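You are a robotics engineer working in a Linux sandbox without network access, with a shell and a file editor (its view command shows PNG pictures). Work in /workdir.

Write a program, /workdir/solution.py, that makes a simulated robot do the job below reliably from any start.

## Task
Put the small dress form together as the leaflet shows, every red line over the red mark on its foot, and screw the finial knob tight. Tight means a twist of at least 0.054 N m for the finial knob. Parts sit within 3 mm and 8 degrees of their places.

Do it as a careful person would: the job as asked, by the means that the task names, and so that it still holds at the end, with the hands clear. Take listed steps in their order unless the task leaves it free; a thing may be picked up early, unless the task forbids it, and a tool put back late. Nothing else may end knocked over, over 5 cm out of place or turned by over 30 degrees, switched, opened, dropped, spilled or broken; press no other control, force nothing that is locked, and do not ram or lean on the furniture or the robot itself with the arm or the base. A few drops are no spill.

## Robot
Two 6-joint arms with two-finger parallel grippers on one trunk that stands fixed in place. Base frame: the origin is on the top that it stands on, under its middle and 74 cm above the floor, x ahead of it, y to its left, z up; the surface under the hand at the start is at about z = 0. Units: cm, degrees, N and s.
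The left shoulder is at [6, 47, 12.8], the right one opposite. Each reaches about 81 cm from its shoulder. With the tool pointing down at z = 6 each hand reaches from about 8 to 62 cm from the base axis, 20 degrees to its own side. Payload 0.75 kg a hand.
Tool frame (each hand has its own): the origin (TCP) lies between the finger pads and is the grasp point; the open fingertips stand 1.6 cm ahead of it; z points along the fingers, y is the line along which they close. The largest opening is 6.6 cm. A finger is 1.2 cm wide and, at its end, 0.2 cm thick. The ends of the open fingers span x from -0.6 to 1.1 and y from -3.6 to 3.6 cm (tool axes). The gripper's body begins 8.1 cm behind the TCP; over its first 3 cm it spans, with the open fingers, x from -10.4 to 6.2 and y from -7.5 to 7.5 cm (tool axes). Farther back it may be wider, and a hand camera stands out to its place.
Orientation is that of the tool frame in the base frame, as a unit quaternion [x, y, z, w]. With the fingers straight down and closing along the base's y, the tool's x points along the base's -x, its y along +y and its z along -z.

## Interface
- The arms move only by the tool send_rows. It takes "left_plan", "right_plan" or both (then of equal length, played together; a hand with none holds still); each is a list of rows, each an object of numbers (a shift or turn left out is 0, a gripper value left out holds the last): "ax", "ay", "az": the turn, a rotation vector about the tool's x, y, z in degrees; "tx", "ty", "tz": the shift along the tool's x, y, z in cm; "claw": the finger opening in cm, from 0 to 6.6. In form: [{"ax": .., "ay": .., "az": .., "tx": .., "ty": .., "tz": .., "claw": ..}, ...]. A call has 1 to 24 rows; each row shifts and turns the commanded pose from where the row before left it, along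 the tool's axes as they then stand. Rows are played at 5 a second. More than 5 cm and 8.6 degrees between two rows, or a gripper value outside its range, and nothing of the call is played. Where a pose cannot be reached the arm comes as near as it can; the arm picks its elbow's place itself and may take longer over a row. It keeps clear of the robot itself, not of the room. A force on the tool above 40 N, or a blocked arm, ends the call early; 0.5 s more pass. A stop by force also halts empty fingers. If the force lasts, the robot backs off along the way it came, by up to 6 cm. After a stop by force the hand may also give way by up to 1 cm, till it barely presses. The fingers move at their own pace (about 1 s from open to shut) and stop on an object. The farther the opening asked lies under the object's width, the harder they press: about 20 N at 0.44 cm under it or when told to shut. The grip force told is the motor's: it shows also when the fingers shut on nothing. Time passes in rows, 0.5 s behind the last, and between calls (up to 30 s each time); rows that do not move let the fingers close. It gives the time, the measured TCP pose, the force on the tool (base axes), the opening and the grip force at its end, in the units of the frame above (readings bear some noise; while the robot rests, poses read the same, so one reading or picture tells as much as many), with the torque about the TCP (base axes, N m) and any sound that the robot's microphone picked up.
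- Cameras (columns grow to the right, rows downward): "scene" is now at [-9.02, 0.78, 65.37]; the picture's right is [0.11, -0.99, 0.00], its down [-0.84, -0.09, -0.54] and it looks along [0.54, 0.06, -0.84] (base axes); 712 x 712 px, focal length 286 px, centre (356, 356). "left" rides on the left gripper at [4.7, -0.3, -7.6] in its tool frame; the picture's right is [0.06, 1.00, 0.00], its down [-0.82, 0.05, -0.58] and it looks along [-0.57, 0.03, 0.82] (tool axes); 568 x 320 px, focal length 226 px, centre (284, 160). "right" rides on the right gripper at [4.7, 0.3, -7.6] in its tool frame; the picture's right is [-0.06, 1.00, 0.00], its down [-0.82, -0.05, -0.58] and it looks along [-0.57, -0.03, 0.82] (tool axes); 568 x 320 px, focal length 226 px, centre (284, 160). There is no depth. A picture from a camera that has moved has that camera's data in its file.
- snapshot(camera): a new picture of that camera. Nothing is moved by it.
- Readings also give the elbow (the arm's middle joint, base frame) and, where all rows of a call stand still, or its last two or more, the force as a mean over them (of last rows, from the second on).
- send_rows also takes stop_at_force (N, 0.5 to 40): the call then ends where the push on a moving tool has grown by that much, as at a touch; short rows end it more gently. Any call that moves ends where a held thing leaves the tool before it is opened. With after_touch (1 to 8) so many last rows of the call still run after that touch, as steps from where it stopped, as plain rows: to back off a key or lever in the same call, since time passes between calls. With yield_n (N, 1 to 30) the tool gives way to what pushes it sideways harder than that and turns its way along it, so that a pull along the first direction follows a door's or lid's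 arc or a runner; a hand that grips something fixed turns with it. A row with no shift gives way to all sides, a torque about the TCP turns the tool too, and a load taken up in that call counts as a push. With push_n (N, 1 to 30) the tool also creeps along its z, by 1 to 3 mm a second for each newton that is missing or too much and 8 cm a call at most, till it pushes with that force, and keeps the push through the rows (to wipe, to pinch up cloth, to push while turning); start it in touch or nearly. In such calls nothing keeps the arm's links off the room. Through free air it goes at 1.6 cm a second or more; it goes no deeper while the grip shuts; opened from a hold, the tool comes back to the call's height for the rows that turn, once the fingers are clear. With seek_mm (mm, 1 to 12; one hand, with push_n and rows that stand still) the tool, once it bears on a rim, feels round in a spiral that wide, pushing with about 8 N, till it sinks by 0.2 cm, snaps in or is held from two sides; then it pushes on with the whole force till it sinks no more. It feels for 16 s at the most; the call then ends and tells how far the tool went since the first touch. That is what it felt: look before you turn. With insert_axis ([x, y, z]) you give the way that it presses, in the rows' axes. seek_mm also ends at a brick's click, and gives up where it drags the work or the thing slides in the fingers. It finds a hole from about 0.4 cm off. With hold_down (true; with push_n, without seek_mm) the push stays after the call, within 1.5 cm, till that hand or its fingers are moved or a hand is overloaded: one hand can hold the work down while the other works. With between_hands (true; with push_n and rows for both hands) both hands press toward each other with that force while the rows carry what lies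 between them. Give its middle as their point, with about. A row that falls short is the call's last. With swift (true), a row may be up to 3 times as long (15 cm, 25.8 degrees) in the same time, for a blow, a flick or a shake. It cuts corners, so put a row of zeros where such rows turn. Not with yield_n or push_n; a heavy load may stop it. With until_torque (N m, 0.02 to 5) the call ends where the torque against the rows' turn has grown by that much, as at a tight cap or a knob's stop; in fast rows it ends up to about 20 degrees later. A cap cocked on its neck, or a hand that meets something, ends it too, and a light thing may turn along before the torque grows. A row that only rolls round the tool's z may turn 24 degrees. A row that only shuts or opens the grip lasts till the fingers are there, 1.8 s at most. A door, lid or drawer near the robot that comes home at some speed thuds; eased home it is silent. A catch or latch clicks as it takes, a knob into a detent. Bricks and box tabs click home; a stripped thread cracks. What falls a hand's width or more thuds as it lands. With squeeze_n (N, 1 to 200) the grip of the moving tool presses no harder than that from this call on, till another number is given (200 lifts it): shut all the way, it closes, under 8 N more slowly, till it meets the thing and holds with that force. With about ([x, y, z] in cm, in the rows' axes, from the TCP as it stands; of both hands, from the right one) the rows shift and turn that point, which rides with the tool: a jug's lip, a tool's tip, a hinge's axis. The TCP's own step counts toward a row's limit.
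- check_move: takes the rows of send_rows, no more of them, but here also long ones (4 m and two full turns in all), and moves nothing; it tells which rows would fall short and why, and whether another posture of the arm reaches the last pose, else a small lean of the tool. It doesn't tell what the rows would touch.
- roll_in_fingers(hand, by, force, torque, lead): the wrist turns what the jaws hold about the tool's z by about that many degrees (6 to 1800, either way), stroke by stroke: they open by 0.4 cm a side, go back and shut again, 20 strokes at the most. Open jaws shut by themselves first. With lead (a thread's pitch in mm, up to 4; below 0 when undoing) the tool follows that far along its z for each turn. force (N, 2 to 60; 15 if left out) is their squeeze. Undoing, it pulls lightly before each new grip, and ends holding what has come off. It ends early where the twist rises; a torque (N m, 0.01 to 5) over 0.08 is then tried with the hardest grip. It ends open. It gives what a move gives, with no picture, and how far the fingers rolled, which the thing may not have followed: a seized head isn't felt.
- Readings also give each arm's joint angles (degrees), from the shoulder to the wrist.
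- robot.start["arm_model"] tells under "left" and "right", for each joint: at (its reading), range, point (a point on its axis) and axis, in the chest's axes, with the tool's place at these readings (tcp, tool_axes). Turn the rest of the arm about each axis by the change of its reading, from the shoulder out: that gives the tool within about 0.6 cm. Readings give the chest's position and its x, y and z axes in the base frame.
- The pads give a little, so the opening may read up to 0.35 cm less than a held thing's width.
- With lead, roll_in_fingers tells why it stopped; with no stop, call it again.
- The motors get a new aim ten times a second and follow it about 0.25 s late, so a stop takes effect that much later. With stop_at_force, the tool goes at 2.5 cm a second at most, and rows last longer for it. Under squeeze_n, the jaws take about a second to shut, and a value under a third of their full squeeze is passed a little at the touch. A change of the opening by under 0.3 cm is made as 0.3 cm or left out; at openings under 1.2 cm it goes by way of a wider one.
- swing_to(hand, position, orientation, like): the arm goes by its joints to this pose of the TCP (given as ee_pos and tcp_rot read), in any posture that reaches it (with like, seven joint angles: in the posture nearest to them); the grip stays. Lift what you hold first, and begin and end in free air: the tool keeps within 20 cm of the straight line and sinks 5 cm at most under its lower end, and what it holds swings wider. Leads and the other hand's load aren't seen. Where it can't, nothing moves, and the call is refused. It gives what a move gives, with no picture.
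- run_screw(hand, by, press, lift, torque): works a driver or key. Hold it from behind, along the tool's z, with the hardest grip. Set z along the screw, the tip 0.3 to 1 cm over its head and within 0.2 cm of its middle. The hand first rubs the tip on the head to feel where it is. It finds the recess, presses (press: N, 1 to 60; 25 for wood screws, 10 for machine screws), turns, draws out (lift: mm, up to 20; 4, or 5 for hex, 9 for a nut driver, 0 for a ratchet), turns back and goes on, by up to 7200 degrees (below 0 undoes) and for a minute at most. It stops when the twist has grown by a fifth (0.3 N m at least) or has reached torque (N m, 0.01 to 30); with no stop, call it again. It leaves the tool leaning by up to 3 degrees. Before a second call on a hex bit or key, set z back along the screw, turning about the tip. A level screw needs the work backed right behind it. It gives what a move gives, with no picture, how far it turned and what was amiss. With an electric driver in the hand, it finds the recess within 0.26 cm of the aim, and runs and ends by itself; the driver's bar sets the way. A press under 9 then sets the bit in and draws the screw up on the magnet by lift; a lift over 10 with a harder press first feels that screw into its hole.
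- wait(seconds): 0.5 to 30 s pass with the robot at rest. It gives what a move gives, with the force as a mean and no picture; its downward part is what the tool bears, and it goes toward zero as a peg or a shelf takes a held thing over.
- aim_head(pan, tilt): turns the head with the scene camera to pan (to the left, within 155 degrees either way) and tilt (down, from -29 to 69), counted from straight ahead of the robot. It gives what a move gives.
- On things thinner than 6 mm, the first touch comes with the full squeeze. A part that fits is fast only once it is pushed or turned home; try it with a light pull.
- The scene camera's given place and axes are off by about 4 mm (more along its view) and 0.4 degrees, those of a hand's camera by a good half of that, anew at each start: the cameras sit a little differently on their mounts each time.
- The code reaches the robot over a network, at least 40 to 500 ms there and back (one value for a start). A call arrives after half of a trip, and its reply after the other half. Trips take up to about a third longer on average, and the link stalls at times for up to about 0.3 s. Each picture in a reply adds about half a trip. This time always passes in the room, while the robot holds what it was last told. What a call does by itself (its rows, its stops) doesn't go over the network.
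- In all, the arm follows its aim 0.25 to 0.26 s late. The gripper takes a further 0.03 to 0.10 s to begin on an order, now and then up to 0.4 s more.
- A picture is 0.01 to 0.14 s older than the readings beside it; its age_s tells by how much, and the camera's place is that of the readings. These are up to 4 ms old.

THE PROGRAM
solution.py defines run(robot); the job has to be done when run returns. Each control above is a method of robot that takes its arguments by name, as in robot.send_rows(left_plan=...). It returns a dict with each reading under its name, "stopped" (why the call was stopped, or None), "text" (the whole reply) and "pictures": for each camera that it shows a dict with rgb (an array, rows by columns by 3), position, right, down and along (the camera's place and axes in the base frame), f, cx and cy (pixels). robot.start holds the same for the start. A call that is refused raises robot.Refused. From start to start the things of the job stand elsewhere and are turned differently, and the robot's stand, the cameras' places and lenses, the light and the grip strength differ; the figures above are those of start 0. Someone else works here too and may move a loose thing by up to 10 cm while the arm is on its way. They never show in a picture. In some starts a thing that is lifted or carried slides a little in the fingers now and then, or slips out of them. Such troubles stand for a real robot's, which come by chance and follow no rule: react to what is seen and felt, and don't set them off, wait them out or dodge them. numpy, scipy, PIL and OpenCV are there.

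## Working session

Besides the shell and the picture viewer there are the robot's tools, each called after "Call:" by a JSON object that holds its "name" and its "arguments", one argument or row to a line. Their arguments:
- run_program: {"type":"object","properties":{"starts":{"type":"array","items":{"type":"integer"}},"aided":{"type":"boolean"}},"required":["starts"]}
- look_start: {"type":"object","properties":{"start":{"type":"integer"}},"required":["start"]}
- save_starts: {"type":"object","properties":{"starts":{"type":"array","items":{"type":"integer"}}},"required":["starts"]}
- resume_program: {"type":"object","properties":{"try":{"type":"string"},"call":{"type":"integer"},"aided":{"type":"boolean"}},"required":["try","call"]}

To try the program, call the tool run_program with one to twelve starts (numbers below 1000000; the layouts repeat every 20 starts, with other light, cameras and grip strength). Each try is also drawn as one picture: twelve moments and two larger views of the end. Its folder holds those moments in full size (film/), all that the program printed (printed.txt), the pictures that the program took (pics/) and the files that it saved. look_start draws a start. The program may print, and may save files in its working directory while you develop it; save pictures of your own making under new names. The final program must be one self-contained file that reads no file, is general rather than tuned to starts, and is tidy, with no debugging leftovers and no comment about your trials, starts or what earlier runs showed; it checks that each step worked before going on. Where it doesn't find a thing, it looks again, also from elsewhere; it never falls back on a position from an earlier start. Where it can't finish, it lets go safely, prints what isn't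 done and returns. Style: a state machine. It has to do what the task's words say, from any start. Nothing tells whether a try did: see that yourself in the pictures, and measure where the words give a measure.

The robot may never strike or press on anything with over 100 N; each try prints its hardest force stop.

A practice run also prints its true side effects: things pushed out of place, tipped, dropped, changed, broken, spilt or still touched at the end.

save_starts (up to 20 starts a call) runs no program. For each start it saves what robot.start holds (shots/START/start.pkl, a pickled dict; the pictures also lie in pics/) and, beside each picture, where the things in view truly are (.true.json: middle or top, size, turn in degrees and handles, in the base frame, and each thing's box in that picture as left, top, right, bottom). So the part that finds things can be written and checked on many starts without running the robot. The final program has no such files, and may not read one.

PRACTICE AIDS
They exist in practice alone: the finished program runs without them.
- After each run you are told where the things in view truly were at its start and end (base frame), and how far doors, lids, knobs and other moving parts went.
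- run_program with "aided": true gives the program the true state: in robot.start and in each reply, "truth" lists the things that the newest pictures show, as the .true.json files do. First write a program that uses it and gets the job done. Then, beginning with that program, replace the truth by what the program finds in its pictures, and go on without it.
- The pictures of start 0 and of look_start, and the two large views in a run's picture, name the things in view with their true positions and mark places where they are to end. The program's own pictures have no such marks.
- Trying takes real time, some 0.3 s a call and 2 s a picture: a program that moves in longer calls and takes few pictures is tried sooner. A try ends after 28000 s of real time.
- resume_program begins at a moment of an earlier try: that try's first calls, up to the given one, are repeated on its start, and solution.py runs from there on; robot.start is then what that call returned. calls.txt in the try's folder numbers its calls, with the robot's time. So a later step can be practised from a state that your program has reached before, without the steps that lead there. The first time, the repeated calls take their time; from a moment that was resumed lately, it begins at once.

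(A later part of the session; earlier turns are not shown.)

Call:
{"name": "run_program", "arguments": {
  "starts": [22,23,24,28,31,33,34,35,36,39],
  "aided": true
}}

```text
start 22: the program ran to its end; ended at 48 s after 34 calls; force stops 0; side effects: none; picture: runs/017_start22/film.png
truly, at the start (base frame, cm): dress form foot middle [38.2, -1.1, 2.3], turned 111.0 degrees; turned column middle [24.0, -3.0, 4.8], turned 23.0 degrees; hem cage middle [22.2, -12.0, 3.0], turned -143.0 degrees; hip section middle [37.7, -15.7, 3.5], turned -174.0 degrees; waist section middle [55.4, 28.4, 2.9], turned -52.0 degrees; bust section middle [50.4, 14.6, 3.6], turned -10.0 degrees; shoulder section middle [29.0, -36.2, 3.2], turned 160.0 degrees; neck section middle [35.0, 21.8, 2.5], turned -107.0 degrees; finial knob middle [38.2, -29.8, 2.2], turned -101.0 degrees; dress form work board middle [37.8, -1.9, 0.5], turned -90.0 degrees; dress form leaflet middle [66.0, -1.4, 13.3], turned -89.0 degrees
truly, at the end (base frame, cm): dress form foot middle [38.2, -1.1, 2.3], turned 111.0 degrees; turned column middle [24.0, -3.0, 4.8], turned 23.0 degrees; hem cage middle [22.2, -12.0, 3.0], turned -143.0 degrees; hip section middle [37.7, -15.7, 3.5], turned -174.0 degrees; waist section middle [55.4, 28.4, 2.9], turned -52.0 degrees; bust section middle [50.4, 14.6, 3.6], turned -10.0 degrees; shoulder section middle [29.0, -36.2, 3.2], turned 160.0 degrees; neck section middle [35.0, 21.8, 2.5], turned -107.0 degrees; finial knob middle [38.2, -29.8, 2.2], turned -101.0 degrees; dress form work board middle [37.8, -1.9, 0.5], turned -90.0 degrees

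start 23: the program ran to its end; ended at 60 s after 33 calls; force stops 0; side effects: none; picture: runs/017_start23/film.png
truly, at the start (base frame, cm): dress form foot middle [36.4, 2.1, 2.3], turned 23.0 degrees; turned column middle [22.2, -6.3, 4.8], turned 67.0 degrees; hem cage middle [20.7, 10.5, 2.8], turned -69.0 degrees; hip section middle [38.3, -11.4, 3.5], turned -90.0 degrees; waist section middle [33.5, 17.9, 3.2], turned -135.0 degrees; bust section middle [49.8, 2.4, 3.6], turned 123.0 degrees; shoulder section middle [29.0, -25.9, 3.2], turned -59.0 degrees; neck section middle [52.1, 31.2, 2.5], turned 109.0 degrees; finial knob middle [49.8, -24.8, 2.2], turned -2.0 degrees; dress form work board middle [37.4, 3.3, 0.5], turned -93.0 degrees; dress form leaflet middle [66.5, 6.0, 13.3], turned -90.0 degrees
truly, at the end (base frame, cm): dress form foot middle [36.4, 2.1, 2.3], turned 23.0 degrees; turned column middle [22.2, -6.3, 4.8], turned 67.0 degrees; hem cage middle [20.7, 10.5, 2.8], turned -69.0 degrees; hip section middle [38.3, -11.4, 3.5], turned -90.0 degrees; waist section middle [33.5, 17.9, 3.2], turned -135.0 degrees; bust section middle [49.8, 2.4, 3.6], turned 123.0 degrees; shoulder section middle [29.0, -25.9, 3.2], turned -59.0 degrees; neck section middle [52.1, 31.2, 2.5], turned 109.0 degrees; finial knob middle [49.8, -24.8, 2.2], turned -2.0 degrees; dress form work board middle [37.4, 3.3, 0.5], turned -93.0 degrees

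start 24: the program ran to its end; ended at 54 s after 33 calls; force stops 0; side effects: none; picture: runs/017_start24/film.png
truly, at the start (base frame, cm): dress form foot middle [43.9, 2.3, 2.3], turned -174.0 degrees; turned column middle [11.1, -18.6, 1.4], turned -107.0 degrees; hem cage middle [23.1, 3.8, 3.0], turned -32.0 degrees; hip section middle [41.4, -11.4, 3.5], turned -116.0 degrees; waist section middle [45.1, 36.7, 3.2], turned -108.0 degrees; bust section middle [38.2, 13.9, 3.6], turned 80.0 degrees; shoulder section middle [24.4, -34.1, 3.2], turned 158.0 degrees; neck section middle [36.1, 36.8, 2.5], turned 20.0 degrees; finial knob middle [51.8, -24.3, 1.4], turned 82.0 degrees; dress form work board middle [33.5, 1.0, 0.5], turned -90.0 degrees; dress form leaflet middle [61.5, 1.0, 13.3], turned -90.0 degrees
truly, at the end (base frame, cm): dress form foot middle [43.9, 2.3, 2.3], turned -174.0 degrees; turned column middle [11.1, -18.6, 1.4], turned -107.0 degrees; hem cage middle [23.1, 3.8, 3.0], turned -32.0 degrees; hip section middle [41.4, -11.4, 3.5], turned -116.0 degrees; waist section middle [45.1, 36.7, 3.2], turned -108.0 degrees; bust section middle [29.4, 11.6, 3.6], turned 81.0 degrees; shoulder section middle [24.4, -34.1, 3.2], turned 158.0 degrees; neck section middle [36.1, 36.8, 2.5], turned 20.0 degrees; finial knob middle [51.8, -24.3, 1.4], turned 82.0 degrees; dress form work board middle [33.5, 1.0, 0.5], turned -90.0 degrees

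start 28: the program ran to its end; ended at 53 s after 33 calls; force stops 0; side effects: none; picture: runs/017_start28/film.png
truly, at the start (base frame, cm): dress form foot middle [42.4, 5.7, 2.3], turned -144.0 degrees; turned column middle [15.6, -11.5, 1.4], turned 83.0 degrees; hem cage middle [27.0, 15.3, 3.0], turned -9.0 degrees; hip section middle [35.4, -11.9, 3.5], turned -149.0 degrees; waist section middle [46.0, 42.0, 3.2], turned -149.0 degrees; bust section middle [39.1, 20.6, 3.6], turned 175.0 degrees; shoulder section middle [22.2, -25.7, 3.2], turned 78.0 degrees; neck section middle [54.2, 36.5, 2.5], turned -83.0 degrees; finial knob middle [48.2, -22.7, 2.2], turned 165.0 degrees; dress form work board middle [37.7, 4.3, 0.5], turned -91.0 degrees; dress form leaflet middle [66.5, 6.0, 13.3], turned -90.0 degrees
truly, at the end (base frame, cm): dress form foot middle [42.4, 5.7, 2.3], turned -144.0 degrees; turned column middle [15.6, -11.5, 1.4], turned 83.0 degrees; hem cage middle [27.0, 15.3, 3.0], turned -9.0 degrees; hip section middle [35.4, -11.9, 3.5], turned -149.0 degrees; waist section middle [46.0, 42.0, 3.2], turned -149.0 degrees; bust section middle [39.1, 20.6, 3.6], turned 175.0 degrees; shoulder section middle [22.2, -25.7, 3.2], turned 78.0 degrees; neck section middle [54.2, 36.5, 2.5], turned -83.0 degrees; finial knob middle [48.2, -22.7, 2.2], turned 165.0 degrees; dress form work board middle [37.7, 4.3, 0.5], turned -91.0 degrees

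start 31: the program ran to its end; ended at 0 s after 0 calls; force stops 0; side effects: none; picture: runs/017_start31/film.png
truly, at the start (base frame, cm): dress form foot middle [29.5, -9.7, 2.3], turned -172.0 degrees; turned column middle [21.0, 8.5, 4.8], turned 138.0 degrees; hem cage middle [15.3, -16.7, 2.8], turned -5.0 degrees; hip section middle [42.7, -21.5, 3.5], turned 157.0 degrees; waist section middle [30.7, 31.6, 3.2], turned 110.0 degrees; bust section middle [44.2, 5.7, 3.6], turned 97.0 degrees; shoulder section middle [17.4, -27.1, 3.2], turned 138.0 degrees; neck section middle [38.9, 25.7, 2.5], turned -173.0 degrees; finial knob middle [33.4, -35.8, 2.2], turned -12.0 degrees; dress form work board middle [32.6, -0.9, 0.5], turned -88.0 degrees
truly, at the end (base frame, cm): dress form foot middle [29.5, -9.7, 2.3], turned -172.0 degrees; turned column middle [21.0, 8.5, 4.8], turned 138.0 degrees; hem cage middle [15.3, -16.7, 2.8], turned -5.0 degrees; hip section middle [42.7, -21.5, 3.5], turned 157.0 degrees; waist section middle [30.7, 31.6, 3.2], turned 110.0 degrees; bust section middle [44.2, 5.7, 3.6], turned 97.0 degrees; shoulder section middle [17.4, -27.1, 3.2], turned 138.0 degrees; neck section middle [38.9, 25.7, 2.5], turned -173.0 degrees; finial knob middle [33.4, -35.8, 2.2], turned -12.0 degrees; dress form work board middle [32.6, -0.9, 0.5], turned -88.0 degrees
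Traceback (most recent call last):
  File "solution.py", line 1985, in run
    t=_T.truth['leaflet']; B.reset('leaflet',shift(t['centre'][0]-9.65,t['centre'][1])@turn(2,t['yaw']),spread(1,1))
      ~~~~~~~~^^^^^^^^^^^
KeyError: 'leaflet'

start 33: the program ran to its end; ended at 55 s after 33 calls; force stops 0; side effects: none; picture: runs/017_start33/film.png
truly, at the start (base frame, cm): dress form foot middle [31.1, -4.3, 2.3], turned -78.0 degrees; turned column middle [11.7, -7.1, 1.4], turned -96.0 degrees; hem cage middle [19.5, 12.0, 3.0], turned -58.0 degrees; hip section middle [42.5, -8.6, 3.5], turned -90.0 degrees; waist section middle [35.6, 34.3, 3.2], turned -86.0 degrees; bust section middle [38.6, 11.8, 3.6], turned -4.0 degrees; shoulder section middle [27.4, -24.2, 3.2], turned 13.0 degrees; neck section middle [36.5, 25.0, 2.5], turned -150.0 degrees; finial knob middle [45.0, -36.4, 2.2], turned 101.0 degrees; dress form work board middle [33.5, -4.0, 0.5], turned -90.0 degrees; dress form leaflet middle [61.5, -4.0, 13.3], turned -90.0 degrees
truly, at the end (base frame, cm): dress form foot middle [31.1, -4.3, 2.3], turned -78.0 degrees; turned column middle [11.7, -7.1, 1.4], turned -96.0 degrees; hem cage middle [19.5, 12.0, 3.0], turned -58.0 degrees; hip section middle [42.5, -8.6, 3.5], turned -90.0 degrees; waist section middle [35.6, 34.3, 3.2], turned -86.0 degrees; bust section middle [38.6, 11.8, 3.6], turned -4.0 degrees; shoulder section middle [27.4, -24.2, 3.2], turned 13.0 degrees; neck section middle [36.5, 25.0, 2.5], turned -150.0 degrees; finial knob middle [45.0, -36.4, 2.2], turned 101.0 degrees; dress form work board middle [33.5, -4.0, 0.5], turned -90.0 degrees; dress form leaflet middle [61.5, -4.0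, 13.3], turned -90.0 degrees

start 34: the program ran to its end; ended at 56 s after 33 calls; force stops 0; side effects: none; picture: runs/017_start34/film.png
truly, at the start (base frame, cm): dress form foot middle [30.3, -4.2, 2.3], turned -112.0 degrees; turned column middle [19.0, -15.5, 4.8], turned -88.0 degrees; hem cage middle [24.0, 12.3, 3.0], turned 107.0 degrees; hip section middle [36.1, -18.0, 3.5], turned 50.0 degrees; waist section middle [27.7, 27.9, 3.2], turned -48.0 degrees; bust section middle [39.6, 17.8, 3.6], turned -64.0 degrees; shoulder section middle [25.4, -26.6, 3.2], turned -61.0 degrees; neck section middle [53.9, 20.3, 1.3], turned -100.0 degrees; finial knob middle [44.8, -40.8, 2.2], turned 78.0 degrees; dress form work board middle [33.5, -4.0, 0.5], turned -90.0 degrees; dress form leaflet middle [61.1, -4.1, 13.3], turned -91.0 degrees
truly, at the end (base frame, cm): dress form foot middle [30.3, -4.2, 2.3], turned -112.0 degrees; turned column middle [19.0, -15.5, 4.8], turned -88.0 degrees; hem cage middle [24.0, 12.3, 3.0], turned 107.0 degrees; hip section middle [36.1, -18.0, 3.5], turned 50.0 degrees; waist section middle [27.7, 27.9, 3.2], turned -48.0 degrees; bust section middle [39.6, 17.8, 3.6], turned -64.0 degrees; shoulder section middle [25.4, -26.6, 3.2], turned -61.0 degrees; neck section middle [53.9, 20.3, 1.3], turned -100.0 degrees; finial knob middle [44.8, -40.8, 2.2], turned 78.0 degrees; dress form work board middle [33.5, -4.0, 0.5], turned -90.0 degrees; dress form leaflet middle [61.1, -4.1, 13.3], turned -91.0 degrees

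start 35: the program ran to its end; ended at 51 s after 33 calls; force stops 0; side effects: none; picture: runs/017_start35/film.png
truly, at the start (base frame, cm): dress form foot middle [46.4, -11.5, 2.3], turned -168.0 degrees; turned column middle [29.8, -10.2, 4.8], turned -102.0 degrees; hem cage middle [21.1, 6.3, 2.7], turned -80.0 degrees; hip section middle [45.0, 1.5, 3.5], turned -90.0 degrees; waist section middle [48.2, 25.6, 3.2], turned -45.0 degrees; bust section middle [51.1, 11.2, 3.6], turned -164.0 degrees; shoulder section middle [29.2, -37.3, 3.2], turned -177.0 degrees; neck section middle [38.8, 28.1, 2.5], turned 144.0 degrees; finial knob middle [51.6, -38.5, 2.2], turned 176.0 degrees; dress form work board middle [38.4, -9.1, 0.5], turned -91.0 degrees; dress form leaflet middle [66.5, -9.0, 13.3], turned -90.0 degrees
truly, at the end (base frame, cm): dress form foot middle [46.4, -11.5, 2.3], turned -168.0 degrees; turned column middle [29.8, -10.2, 4.8], turned -102.0 degrees; hem cage middle [21.1, 6.3, 2.7], turned -80.0 degrees; hip section middle [45.0, 1.5, 3.5], turned -90.0 degrees; waist section middle [48.2, 25.6, 3.2], turned -45.0 degrees; bust section middle [51.1, 11.2, 3.6], turned -164.0 degrees; shoulder section middle [29.2, -37.3, 3.2], turned -177.0 degrees; neck section middle [38.8, 28.1, 2.5], turned 144.0 degrees; finial knob middle [51.6, -38.5, 2.2], turned 176.0 degrees; dress form work board middle [38.4, -9.1, 0.5], turned -91.0 degrees; dress form leaflet middle [66.5, -9.0, 13.3], turned -90.0 degrees

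start 36: the program ran to its end; ended at 56 s after 33 calls; force stops 0; side effects: none; picture: runs/017_start36/film.png
truly, at the start (base frame, cm): dress form foot middle [30.1, -4.4, 2.3], turned -75.0 degrees; turned column middle [21.2, -16.3, 4.8], turned 39.0 degrees; hem cage middle [22.8, 9.1, 3.0], turned 20.0 degrees; hip section middle [33.5, -17.1, 3.5], turned -148.0 degrees; waist section middle [30.8, 21.6, 3.2], turned 111.0 degrees; bust section middle [40.3, 13.6, 3.6], turned 72.0 degrees; shoulder section middle [27.7, -39.2, 3.2], turned -37.0 degrees; neck section middle [52.0, 28.3, 1.3], turned -103.0 degrees; finial knob middle [44.8, -30.1, 2.2], turned -51.0 degrees; dress form work board middle [32.8, -3.5, 0.5], turned -89.0 degrees; dress form leaflet middle [61.7, -3.4, 13.3], turned -90.0 degrees
truly, at the end (base frame, cm): dress form foot middle [30.1, -4.4, 2.3], turned -75.0 degrees; turned column middle [21.2, -16.3, 4.8], turned 39.0 degrees; hem cage middle [22.8, 9.1, 3.0], turned 20.0 degrees; hip section middle [33.5, -17.1, 3.5], turned -148.0 degrees; waist section middle [30.8, 21.6, 3.2], turned 111.0 degrees; bust section middle [40.3, 13.6, 3.6], turned 72.0 degrees; shoulder section middle [27.7, -39.2, 3.2], turned -37.0 degrees; neck section middle [52.0, 28.3, 1.3], turned -103.0 degrees; finial knob middle [44.8, -30.1, 2.2], turned -51.0 degrees; dress form work board middle [32.8, -3.5, 0.5], turned -89.0 degrees; dress form leaflet middle [61.7, -3.4, 13.3], turned -90.0 degrees

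start 39: the program ran to its end; ended at 50 s after 33 calls; force stops 0; side effects: none; picture: runs/017_start39/film.png
truly, at the start (base frame, cm): dress form foot middle [35.9, -0.6, 2.3], turned -92.0 degrees; turned column middle [23.6, 3.2, 4.8], turned 106.0 degrees; hem cage middle [18.7, -6.7, 3.0], turned 86.0 degrees; hip section middle [42.3, -14.7, 3.5], turned -114.0 degrees; waist section middle [41.1, 27.6, 3.2], turned -126.0 degrees; bust section middle [35.7, 10.0, 3.6], turned -11.0 degrees; shoulder section middle [23.8, -21.7, 3.2], turned -20.0 degrees; neck section middle [39.9, 36.4, 2.5], turned 137.0 degrees; finial knob middle [37.3, -32.4, 2.2], turned 84.0 degrees; dress form work board middle [32.9, -0.5, 0.5], turned -92.0 degrees; dress form leaflet middle [61.5, 1.0, 13.3], turned -90.0 degrees
truly, at the end (base frame, cm): dress form foot middle [35.9, -0.6, 2.3], turned -92.0 degrees; turned column middle [23.6, 3.2, 4.8], turned 106.0 degrees; hem cage middle [18.7, -6.7, 3.0], turned 86.0 degrees; hip section middle [42.3, -14.7, 3.5], turned -114.0 degrees; waist section middle [41.1, 27.6, 3.2], turned -126.0 degrees; bust section middle [35.7, 10.0, 3.6], turned -11.0 degrees; shoulder section middle [23.8, -21.7, 3.2], turned -20.0 degrees; neck section middle [39.9, 36.4, 2.5], turned 137.0 degrees; finial knob middle [37.3, -32.4, 2.2], turned 84.0 degrees
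```

```bash
cd /workdir; ls; wc -l src/*.py dev/*.py; cat build.sh; cat src/a_geometry.py src/b_shape.py
```

```text
build.sh
dev
pics
runs
shots
solution.py
src
start0
    99 src/a_geometry.py
   156 src/b_shape.py
   193 src/c_view.py
    78 src/d_kinematics.py
   112 src/e_belief.py
   184 src/f_parts.py
   185 src/g_arm.py
   224 src/h_rig.py
   213 src/k_plans.py
   414 src/m_job.py
    46 dev/base.py
    11 dev/data2.py
    18 dev/e1.py
    33 dev/e2.py
    24 dev/e3.py
    47 dev/e4.py
    26 dev/e5.py
    29 dev/fake.py
    41 dev/fingerfit.py
    66 dev/grid.py
    51 dev/kin.py
    28 dev/load.py
    38 dev/mkdata.py
     9 dev/mont.py
     6 dev/ov.py
    22 dev/plantest.py
    26 dev/replay.py
    32 dev/servo2.py
    13 dev/servo3.py
    17 dev/servolog.py
   108 dev/shapefit.py
    70 dev/shapefit2.py
    24 dev/shapes0.py
     7 dev/socketview.py
   101 dev/trace.py
    21 dev/util.py
   102 dev/x1.py
    27 dev/x2.py
    32 dev/x3.py
     2 dev/x4.py
    14 dev/x5.py
    24 dev/x6.py
    77 dev/xbase.py
  3050 total
#!/bin/bash
# usage: build.sh [extra dev files]
cd /workdir
python - "$@" <<'P'
import glob,sys
parts=[open(f).read().strip('\n') for f in sorted(glob.glob('src/[a-z]_*.py'))+sys.argv[1:]]
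open('solution.py','w').write('\n\n\n'.join(parts)+'\n')
P
python -c "import ast;ast.parse(open('solution.py').read())"
import itertools
from dataclasses import dataclass
from enum import Enum
from functools import cached_property

import cv2
import numpy as np
from scipy.interpolate import PchipInterpolator
from scipy.sparse.csgraph import dijkstra
from scipy.spatial.distance import cdist
from scipy.spatial.transform import Rotation

# ----------------------------------------------------------------------------
# Rigid poses (4 x 4 matrices, cm and degrees)
# ----------------------------------------------------------------------------

UP = np.array([0.0, 0.0, 1.0])


def pose(rot=None, pos=(0.0, 0.0, 0.0)):
    out = np.eye(4)
    if rot is not None:
        out[:3, :3] = rot
    out[:3, 3] = pos
    return out


def shift(x=0.0, y=0.0, z=0.0):
    return pose(pos=(x, y, z))


def turn(axis, degrees):
    """The pose that turns about the x, y or z axis (0, 1 or 2)."""
    c, s = np.cos(np.radians(degrees)), np.sin(np.radians(degrees))
    i, j = (axis + 1) % 3, (axis + 2) % 3
    out = np.eye(4)
    out[i, i], out[i, j], out[j, i], out[j, j] = c, -s, s, c
    return out


def inverse(T):
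    return pose(T[:3, :3].T, -T[:3, :3].T @ T[:3, 3])


def carry(T, points):
    return np.asarray(points) @ T[:3, :3].T + T[:3, 3]


def nudged(T, step):
    """T shifted by step[:3] and turned about its origin by step[3:] (outer axes)."""
    rot = cv2.Rodrigues(np.radians(np.asarray(step[3:], float)))[0]
    return pose(rot @ T[:3, :3], T[:3, 3] + step[:3])


def offset(T, ref):
    """The step that nudges ref into T."""
    rot = Rotation.from_matrix(T[:3, :3] @ ref[:3, :3].T)
    return np.r_[T[:3, 3] - ref[:3, 3], rot.as_rotvec(degrees=True)]


def norm(v):
    return np.linalg.norm(v, axis=-1)


def unit(v):
    return v / np.maximum(norm(v), 1e-9)[..., None]


def wrap(degrees, period=360.0):
    return (degrees + period / 2) % period - period / 2


def bearing(v):
    return float(np.degrees(np.arctan2(v[1], v[0])))


def tilt_of(T):
    return float(np.degrees(np.arccos(np.clip(T[2, 2], -1, 1))))


def yaw_of(T):
    return bearing((T[0, 0] + T[1, 1], T[1, 0] - T[0, 1]))


def levelled(T):
    return shift(*T[:3, 3]) @ turn(2, yaw_of(T))


def spread(cm, degrees):
    """A pose covariance from standard deviations (one number or three of each)."""
    return np.diag(np.r_[np.broadcast_to(cm, 3), np.broadcast_to(degrees, 3)] ** 2.0)


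def lever(arm):
    """Maps a pose step to the step of a point at arm from the origin."""
    out = np.eye(6)
    out[:3, 3:] = np.radians(np.cross(np.eye(3), arm).T)
    return out


# ----------------------------------------------------------------------------
# Shapes: surfaces, edges and painted lines that a camera can be matched to
# ----------------------------------------------------------------------------

OUTLINE, CREASE, DARK_LINE, RED_LINE, LIGHT_LINE = range(5)
ANGLES = np.radians(np.arange(0, 360, 5.0))
LAYER = 0.05


def ring(radius, z):
    return np.stack([radius * np.cos(ANGLES), radius * np.sin(ANGLES), z + 0 * ANGLES], -1)


def between(a, b, count):
    """Evenly spread points that keep off both ends."""
    t = (np.arange(count)[:, None] + 0.5) / count
    return np.asarray(a) * (1 - t) + np.asarray(b) * t


class Shape:
    """A body round its z axis, which stands on z = 0 and faces -y."""

    def __init__(self, height):
        self.height = height
        self.pairs = np.zeros((0, 4, 3))  # neighbours on the surface: point, normal, point, normal
        self.lines = np.zeros((0, 3, 3))  # point, tangent, surface normal (0 for a wire)
        self.line_kinds = np.zeros(0, int)
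        self.red = None  # points and normals along the red mark, if it has one
        self.radii = np.zeros((int(np.ceil(height / LAYER)), len(ANGLES)))
        self.layers = (np.arange(len(self.radii)) + 0.5) * LAYER

    def add_pairs(self, p1, n1, p2, n2):
        new = np.stack(np.broadcast_arrays(p1, n1, p2, n2), -2).reshape(-1, 4, 3)
        self.pairs = np.concatenate([self.pairs, new])

    def add_line(self, points, normals, kind):
        tangents = unit(np.gradient(points, axis=0))
        new = np.stack(np.broadcast_arrays(points, tangents, normals), -2)
        self.lines = np.concatenate([self.lines, new])
        self.line_kinds = np.r_[self.line_kinds, [kind] * len(new)]

    def add_solid(self, *runs):
        """Runs of rings from the bottom up. Each is smooth, with an edge where two meet."""
        runs = [np.array(run) for run in runs]
        below = -UP
        for run in runs:
            around = np.roll(run, -1, 1) - np.roll(run, 1, 1)
            normals = unit(np.cross(around, np.gradient(run, axis=0)))
            self.add_pairs(run[0], below, run[0], normals[0])
            self.add_pairs(run[:-1], normals[:-1], run[1:], normals[1:])
            self.add_pairs(run[1:-1], normals[1:-1],
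                           np.roll(run, 1, 1)[1:-1], np.roll(normals, 1, 1)[1:-1])
            below = normals[-1]
        self.add_pairs(runs[-1][-1], below, runs[-1][-1], UP)
        rings = np.concatenate(runs)
        radii = [np.interp(ANGLES, np.arctan2(r[:, 1], r[:, 0]), norm(r[:, :2]), period=2 * np.pi)
                 for r in rings]
        layered = [np.interp(self.layers, rings[:, 0, 2], column, 0, 0) for column in np.transpose(radii)]
        self.radii = np.maximum(self.radii, np.transpose(layered))

    def add_lathe(self, *runs):
        """Runs of (radius, z), turned round the axis."""
        solid = []
        for run in map(np.array, runs):
            legs = [np.linspace(a, b, 2 + int(norm(b - a) / 0.25), endpoint=False) for a, b in zip(run, run[1:])]
            solid.append([ring(r, z) for r, z in np.concatenate([*legs, run[-1:]])])
        self.add_solid(*solid)

    def add_peg(self, half, z0, z1, chamfer):
        inner, z = half - chamfer, z1 - chamfer
        for quarter in range(4):
            rot = turn(2, 90 * quarter)[:3, :3]
            side, beside, slope = rot[:, 0], rot[:, 1], unit(rot[:, 0] + UP)
            for a, b, n1, n2 in (((half, half, z0), (half, half, z), side, beside),
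                                 ((half, -half, z0), (half, half, z0), UP, side),
                                 ((half, -half, z), (half, half, z), side, slope),
                                 ((inner, -inner, z1), (inner, inner, z1), slope, UP)):
                points = between(a, b, 6) @ rot.T
                self.add_pairs(points, n1, points, n2)
        within = (self.layers > z0) & (self.layers < z1)
        halves = half - np.maximum(self.layers[within, None] - z, 0)
        self.radii[within] = halves / np.maximum(abs(np.cos(ANGLES)), abs(np.sin(ANGLES)))

    def add_socket(self, half, z, facing):
        """The rim of a square hole in the level face at z that looks up (1) or down (-1)."""
        for quarter in range(4):
            rot = turn(2, 90 * quarter)[:3, :3]
            points = between((half, -half, z), (half, half, z), 8) @ rot.T
            self.add_pairs(points, facing * UP, points, unit(facing * UP - 0.1 * rot[:, 0]))

    def depth(self, points):
        """How far points lie inside, measured toward the axis; negative outside."""
        layer = np.floor(points[..., 2] / LAYER).astype(int)
        sector = np.rint(np.arctan2(points[..., 1], points[..., 0]) / ANGLES[1]).astype(int)
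        radius = self.radii[np.clip(layer, 0, len(self.radii) - 1), sector % len(ANGLES)]
        ends = np.minimum(points[..., 2], self.height - points[..., 2])
        return np.minimum(radius - np.hypot(points[..., 0], points[..., 1]), ends)

    @cached_property
    def skin(self):
        """Points all over the surface, about 1 cm apart."""
        points = np.concatenate([self.pairs[:, 0], self.lines[:, 0]])
        return points[np.unique(np.floor(points) @ (1, 64, 4096), return_index=True)[1]]

    @cached_property
    def drums(self):
        """Upright elliptic drums (half axes, bottom, top) that enclose the body."""
        points = np.concatenate([self.pairs[:, 0], self.lines[:, 0]])
        cuts = np.linspace(0, self.height, 2 + int(self.height / 1.2))
        bands = [(points[abs(points[:, 2] - (low + high) / 2) <= (high - low) / 2 + 1e-6], low, high)
                 for low, high in zip(cuts, cuts[1:])]
        return np.array([(*np.maximum(abs(band[:, :2]).max(0), 0.85), low, high)
                         for band, low, high in bands])

    def distance(self, points):
        """Roughly how far points (own frame) are from the body."""
        a, b, low, high = self.drums.T
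        x, y, z = points[..., :1], points[..., 1:2], points[..., 2:]
        radial = np.hypot(x, y) * (1 - 1 / np.maximum(np.hypot(x / a, y / b), 1e-6))
        axial = np.maximum(low - z, z - high)
        outside = np.hypot(np.maximum(radial, 0), np.maximum(axial, 0))
        return (outside + np.minimum(np.maximum(radial, axial), 0)).min(-1)

    def hides(self, points, eye):
        """Which points (own frame) lie behind the body as seen from eye."""
        reach = np.hypot(self.radii.max(), self.height / 2)
        rays = unit(eye - points)
        to_middle = UP * self.height / 2 - points
        middle = (to_middle * rays).sum(1)
        half_chord = np.sqrt(np.maximum(reach ** 2 - norm(to_middle) ** 2 + middle ** 2, 0))
        near, far = np.maximum(middle - half_chord, 0.15), middle + half_chord
        test = (half_chord > 0) & (far > near)
        steps = np.linspace(near[test], far[test], 32).T
        hidden = np.zeros(len(points), bool)
        marched = points[test, None] + steps[..., None] * rays[test, None]
        hidden[test] = (self.depth(marched) > 0.04).any(1)
        return hidden

    def edges(self, eye):
        """Edge points that face eye: points, normals of their planes of sight, kinds."""
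        p1, n1, p2, n2 = self.pairs.transpose(1, 0, 2)
        f1, f2 = ((eye - p1) * n1).sum(1), ((eye - p2) * n2).sum(1)
        rim = f1 * f2 < 0
        t = (f1[rim] / (f1[rim] - f2[rim]))[:, None]
        rim_points = p1[rim] * (1 - t) + p2[rim] * t
        rim_normals = unit(n1[rim] * (1 - t) + n2[rim] * t)
        fold = (f1 > 0) & (f2 > 0) & (p1 == p2).all(1)
        points, tangents, normals = self.lines.transpose(1, 0, 2)
        seen = (unit(eye - points) * normals).sum(1) >= 0.3 * norm(normals)
        inner = np.concatenate([p1[fold], points[seen]])
        along = np.concatenate([np.cross(n1[fold], n2[fold]), tangents[seen]])
        kinds = np.r_[[OUTLINE] * rim.sum(), [CREASE] * fold.sum(), self.line_kinds[seen]]
        return (np.concatenate([rim_points, inner]),
                np.concatenate([rim_normals, unit(np.cross(along, eye - inner))]), kinds.astype(int))
```

```bash
cd /workdir; cat src/c_view.py src/d_kinematics.py
```

```text
# ----------------------------------------------------------------------------
# Matching a shape to a picture
# ----------------------------------------------------------------------------

STEP = 0.5  # pixels between the samples across an edge
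PIXEL_NOISE = 0.6
BOARD_COLOUR = np.array([62.0, 80.0, 96.0])
BLUE = 0.17  # the least blueness of the board


def sample(image, spots):
    flat = np.ascontiguousarray(spots.reshape(len(spots), -1, 2), np.float32)
    values = cv2.remap(image, flat, None, cv2.INTER_LINEAR, borderMode=cv2.BORDER_REPLICATE)
    return values.reshape(spots.shape[:-1] + image.shape[2:])


def redness(tone):
    return tone[..., 0] - tone[..., 1]


def blueness(tone):
    return tone[..., 2] - tone[..., 0]


@dataclass
class Marks:
    """Edge points of a shape as a camera should see them (camera frame)."""
    points: np.ndarray
    planes: np.ndarray
    kinds: np.ndarray

    def __getitem__(self, keep):
        return Marks(self.points[keep], self.planes[keep], self.kinds[keep])

    @property
    def across(self):
        return unit(self.planes[:, :2])


@dataclass
class Fit:
    pose: np.ndarray  # of the shape, in the camera frame
    information: np.ndarray  # what the picture alone tells about that pose
    pull: np.ndarray  # the gradient that goes with the information
    marks: Marks
    support: np.ndarray  # from 0 to 1 for each mark

    def share(self, *kinds):
        chosen = np.isin(self.marks.kinds, kinds or (OUTLINE, DARK_LINE, RED_LINE, LIGHT_LINE))
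        return self.support[chosen].sum() / (chosen.sum() + 3)


def colour_gains(rgb):
    """Gains that give the work board the same colour in every camera."""
    smooth = cv2.blur(rgb.astype(np.float32), (5, 5)) + 1
    ratio = smooth[..., 2] / smooth[..., 0]
    board = (ratio > 1.2) & (smooth[..., 2] > 50)
    if board.mean() < 0.005:
        return np.ones(3, np.float32)
    return (BOARD_COLOUR / np.median(smooth[board], axis=0)).astype(np.float32)


class View:
    def __init__(self, picture, gains):
        self.light = cv2.GaussianBlur((picture["rgb"].astype(np.float32) * gains) ** 2, (0, 0), 0.6)
        self.rgb = np.sqrt(self.light)
        self.focal = picture["f"]
        self.middle = np.array([picture["cx"], picture["cy"]]) - 0.5
        axes = np.array([picture["right"], picture["down"], picture["along"]]).T
        self.told = pose(Rotation.from_matrix(axes).as_matrix(), picture["position"])
        self.tone = np.log(self.rgb + 25)
        self.covered = np.zeros(self.rgb.shape[:2], np.uint8)

    def project(self, points):
        return points[..., :2] / np.maximum(points[..., 2:], 0.5) * self.focal + self.middle

    def shows(self, points):
        spots = np.rint(self.project(points)).astype(int)
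        limit = np.array(self.covered.shape[::-1]) - 4
        inside = ((spots > 2) & (spots < limit)).all(-1) & (points[..., 2] > 2)
        spots = np.clip(spots, 0, limit)
        return inside & (self.covered[spots[..., 1], spots[..., 0]] == 0)

    def cover(self, spots, rim):
        """Rules out the convex region round these pixels, and a rim beyond."""
        hull = cv2.convexHull(np.rint(spots).astype(np.int32))
        cv2.fillConvexPoly(self.covered, hull, 1)
        cv2.polylines(self.covered, [hull], True, 1, 2 * rim)

    def marks(self, shape, place, others=(), gap=2.5):
        """The visible edge points of shape at place; others are (shape, place) that may hide it."""
        points, planes, kinds = shape.edges(inverse(place)[:3, 3])
        marks = Marks(carry(place, points), planes @ place[:3, :3].T, kinds)
        marks = marks[self.shows(marks.points)]
        cells = np.floor(self.project(marks.points) / gap) @ (8, 8192) + marks.kinds
        marks = marks[np.unique(cells, return_index=True)[1]]
        for body, where in [(shape, place), *others]:
            back = inverse(where)
            marks = marks[~body.hides(carry(back, marks.points), back[:3, 3])]
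        return marks

    def peaks(self, marks, reach):
        """Places and strengths of the edges and lines that lie across each mark."""
        pad = 7
        count = 2 * int(reach / STEP) + 3
        steps = (np.arange(count + 2 * pad) - (count - 1) / 2 - pad) * STEP
        across = marks.across
        spots = self.project(marks.points)[:, None] + steps[:, None] * across[:, None]
        along = (across @ [[0, 1], [-1, 0]])[:, None]
        light = sum(sample(self.light, spots + k * along) for k in (-1, 0, 1)) / 3
        tone = np.log(np.sqrt(light) + 25)

        def at(values, k):
            return values[:, pad + k:pad + k + count]

        shape = norm(at(light, 2) - at(light, -2))
        strength = np.minimum(1.5 * norm(at(tone, 2) - at(tone, -2)), norm(at(tone, 5) - at(tone, -5)))
        on_board = blueness(at(tone, -5)) > BLUE
        strength[on_board & (marks.kinds == OUTLINE)[:, None]] *= 0.3
        for kind, values, side, gain in ((DARK_LINE, -tone.mean(2), 4, 1.5),
                                         (RED_LINE, redness(tone), 7, 1.5),
                                         (LIGHT_LINE, tone[..., :2].mean(2), 5, 2.0)):
            rows = marks.kinds == kind
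            values = values[rows]
            core = (at(values, -1) + at(values, 0) + at(values, 1)) / 3
            shape[rows] = core - (at(values, -side) + at(values, side)) / 2
            strength[rows] = gain * (core - np.maximum(at(values, -side), at(values, side)))
        strength[~(blueness(at(tone, 6) + at(tone, -6)) > 2 * BLUE)
                 & (marks.kinds == LIGHT_LINE)[:, None]] = 0
        left, mid, right = shape[:, :-2], shape[:, 1:-1], shape[:, 2:]
        top = (mid > left) & (mid >= right)
        finer = 0.5 * (left - right) / np.minimum(left - 2 * mid + right, -1e-6)
        places = steps[pad + 1:-pad - 1] + STEP * np.where(top, finer, 0)
        strength = np.maximum(strength[:, 1:-1], 0) ** 2
        return places, top * strength / (strength + 0.08 ** 2)

    def slopes(self, marks, origin):
        """How far each mark moves across its edge for a pose step of the shape at origin."""
        scale = self.focal / marks.points[:, 2] / norm(marks.planes[:, :2])
        push = marks.planes * scale[:, None]
        return np.c_[push, np.radians(np.cross(marks.points - origin, push))]

    def best_guess(self, marks, place, covariance, rng):
        """The step within covariance that brings the marks nearest to edges."""
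        slopes = self.slopes(marks, place[:3, 3])
        doubt = np.sqrt(((slopes @ covariance) * slopes).sum(1))
        reach = float(np.clip(2.5 * np.quantile(doubt, 0.8), 3, 40))
        places, strengths = self.peaks(marks, reach)
        root = np.linalg.cholesky(covariance + 1e-9 * np.eye(6))
        slopes = slopes @ root
        draws = rng.normal(size=(600, 6)) * rng.uniform(0.2, 1.3, (600, 1))
        draws[0] = 0
        columns = np.arange(len(slopes))
        for blur in np.geomspace(max(reach / 6, 1), 0.8, 4):
            width = 2 * int(3 * blur / STEP) + 1
            bell = np.exp(-0.5 * ((np.arange(width) - width // 2) * STEP / blur) ** 2)
            score = np.zeros_like(strengths)
            padded = np.pad(strengths, ((0, 0), (width // 2, width // 2)))
            for k in range(width):
                np.maximum(score, bell[k] * padded[:, k:k + score.shape[1]], out=score)
            score[:, [0, -1]] = 0
            cells = np.rint(draws @ slopes.T / STEP).astype(int) + score.shape[1] // 2
            total = score[columns, np.clip(cells, 0, score.shape[1] - 1)].sum(1)
            best = draws[np.argsort((draws ** 2).sum(1) - total)[:20]]
            local = np.linalg.inv(np.eye(6) + slopes.T @ slopes / len(slopes) / (0.6 * blur) ** 2)
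            draws = np.repeat(best, 20, 0) + rng.normal(size=(400, 6)) @ np.linalg.cholesky(local).T
            draws[::20] = best
        return root @ best[0]

    def fit(self, shape, expected, covariance, others=()):
        """Fits shape near the expected pose. Gives None where too little of it is in view."""
        marks = self.marks(shape, expected, others, gap=4)
        if len(marks.kinds) < 12:
            return None
        place = nudged(expected, self.best_guess(marks, expected, covariance, np.random.default_rng(0)))
        prior = np.linalg.inv(covariance + 1e-9 * np.eye(6))
        for widths in ((2.5, 2.0, 1.5, 1.2), (1.2, 1.0, 0.8, 0.8)):
            marks = self.marks(shape, place, others)
            if len(marks.kinds) < 12:
                return None
            places, strengths = self.peaks(marks, 2.5 * widths[0])
            slopes = self.slopes(marks, place[:3, 3])
            rows, step, start = np.arange(len(slopes)), np.zeros(6), offset(place, expected)
            for width in widths:
                misses = places - (slopes @ step)[:, None]
                weights = strengths * np.exp(-0.5 * (misses / width) ** 2)
                chosen = weights.argmax(1)
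                support = weights[rows, chosen]
                weighted = slopes.T * support / PIXEL_NOISE ** 2
                information, pull = weighted @ slopes, weighted @ places[rows, chosen]
                step = np.linalg.solve(information + prior, pull - prior @ start)
            place = nudged(place, step)
        return Fit(place, information, pull - information @ step, marks, support)
# ----------------------------------------------------------------------------
# Arm kinematics. Joints: waist, shoulder, elbow, forearm roll, wrist pitch, wrist roll
# ----------------------------------------------------------------------------

SIDES = ("left", "right")
SHOULDERS = {"left": np.array([6.0, 47.0, 12.8]), "right": np.array([6.0, -47.0, 12.8])}
UPPER_ARM, FOREARM, HAND = 30.594, 30.0, 19.97
JOINT_AXES = (2, 1, 1, 2, 1, 2)
LINKS = (0.0, UPPER_ARM, FOREARM, 0.0, 0.0, HAND)
# Narrower than the joints' ranges: the arm stays bent and the wrist off its singularity.
JOINT_MIN = np.array([-150.0, -45.0, 24.0, -150.0, 12.0, -168.0])
JOINT_MAX = np.array([150.0, 77.0, 155.0, 150.0, 120.0, 168.0])


def turns(axis, degrees):
    """A stack of turns about one axis."""
    c, s = np.cos(np.radians(degrees)), np.sin(np.radians(degrees))
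    i, j = (axis + 1) % 3, (axis + 2) % 3
    out = np.zeros(np.shape(degrees) + (4, 4))
    out[..., axis, axis] = out[..., 3, 3] = 1
    out[..., i, i], out[..., i, j], out[..., j, i], out[..., j, j] = c, -s, s, c
    return out


def link_frames(side, joints):
    """The frame at the far end of each link; the last is the tool's. Takes stacks, too."""
    frames, frame = [], shift(*SHOULDERS[side])
    for k, (axis, length) in enumerate(zip(JOINT_AXES, LINKS)):
        frame = frame @ turns(axis, joints[..., k]) @ shift(z=length)
        frames.append(frame)
    return frames


def tool_at(side, joints):
    return link_frames(side, joints)[-1]


def joints_for(side, tool):
    """Joint angles, elbow up, for tool poses. Out of reach the arm is stretched."""
    wrist = tool[..., :3, 3] - HAND * tool[..., :3, 2] - SHOULDERS[side]
    span = norm(wrist)
    waist = np.degrees(np.arctan2(wrist[..., 1], wrist[..., 0]))
    lean = np.degrees(np.arctan2(norm(wrist[..., :2]), wrist[..., 2]))

    def corner(near, far):
        return np.degrees(np.arccos(np.clip((near ** 2 + span ** 2 - far ** 2) / (2 * near * span), -1, 1)))

    shoulder, forearm = lean - corner(UPPER_ARM, FOREARM), lean + corner(FOREARM, UPPER_ARM)
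    rest = turns(1, -forearm) @ turns(2, -waist) @ tool
    return np.stack([waist, shoulder, forearm - shoulder,
                     np.degrees(np.arctan2(rest[..., 1, 2], rest[..., 0, 2])),
                     np.degrees(np.arccos(np.clip(rest[..., 2, 2], -1, 1))),
                     np.degrees(np.arctan2(rest[..., 2, 1], -rest[..., 2, 0]))], -1)


def joint_margin(joints):
    return np.minimum(joints - JOINT_MIN, JOINT_MAX - joints).min(-1)


def jacobian(side, joints):
    """Maps joint steps to the tool's pose step."""
    frames = link_frames(side, joints)
    pivots = [SHOULDERS[side]] + [frame[:3, 3] for frame in frames[:-1]]
    axes = np.array([frame[:3, axis] for frame, axis in zip(frames, JOINT_AXES)])
    return np.r_[np.radians(np.cross(axes, frames[-1][:3, 3] - pivots)).T, axes.T]


def leverage(side, joints):
    """The levers (cm) by which the arm's weight turns each joint."""
    frames = link_frames(side, joints + np.r_[np.zeros((1, 6)), np.eye(6)])
    elbow, wrist, tool = (frames[k][:, 2, 3] for k in (1, 2, 5))
    heights = 0.31 * elbow + 0.52 * wrist + 0.17 * tool
    return np.degrees(heights[0] - heights[1:])


def pointing(azimuth, tilt):
    """A tool that leans from straight down toward azimuth, its camera trailing."""
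    return turn(2, azimuth) @ turn(1, 180 - tilt)
```

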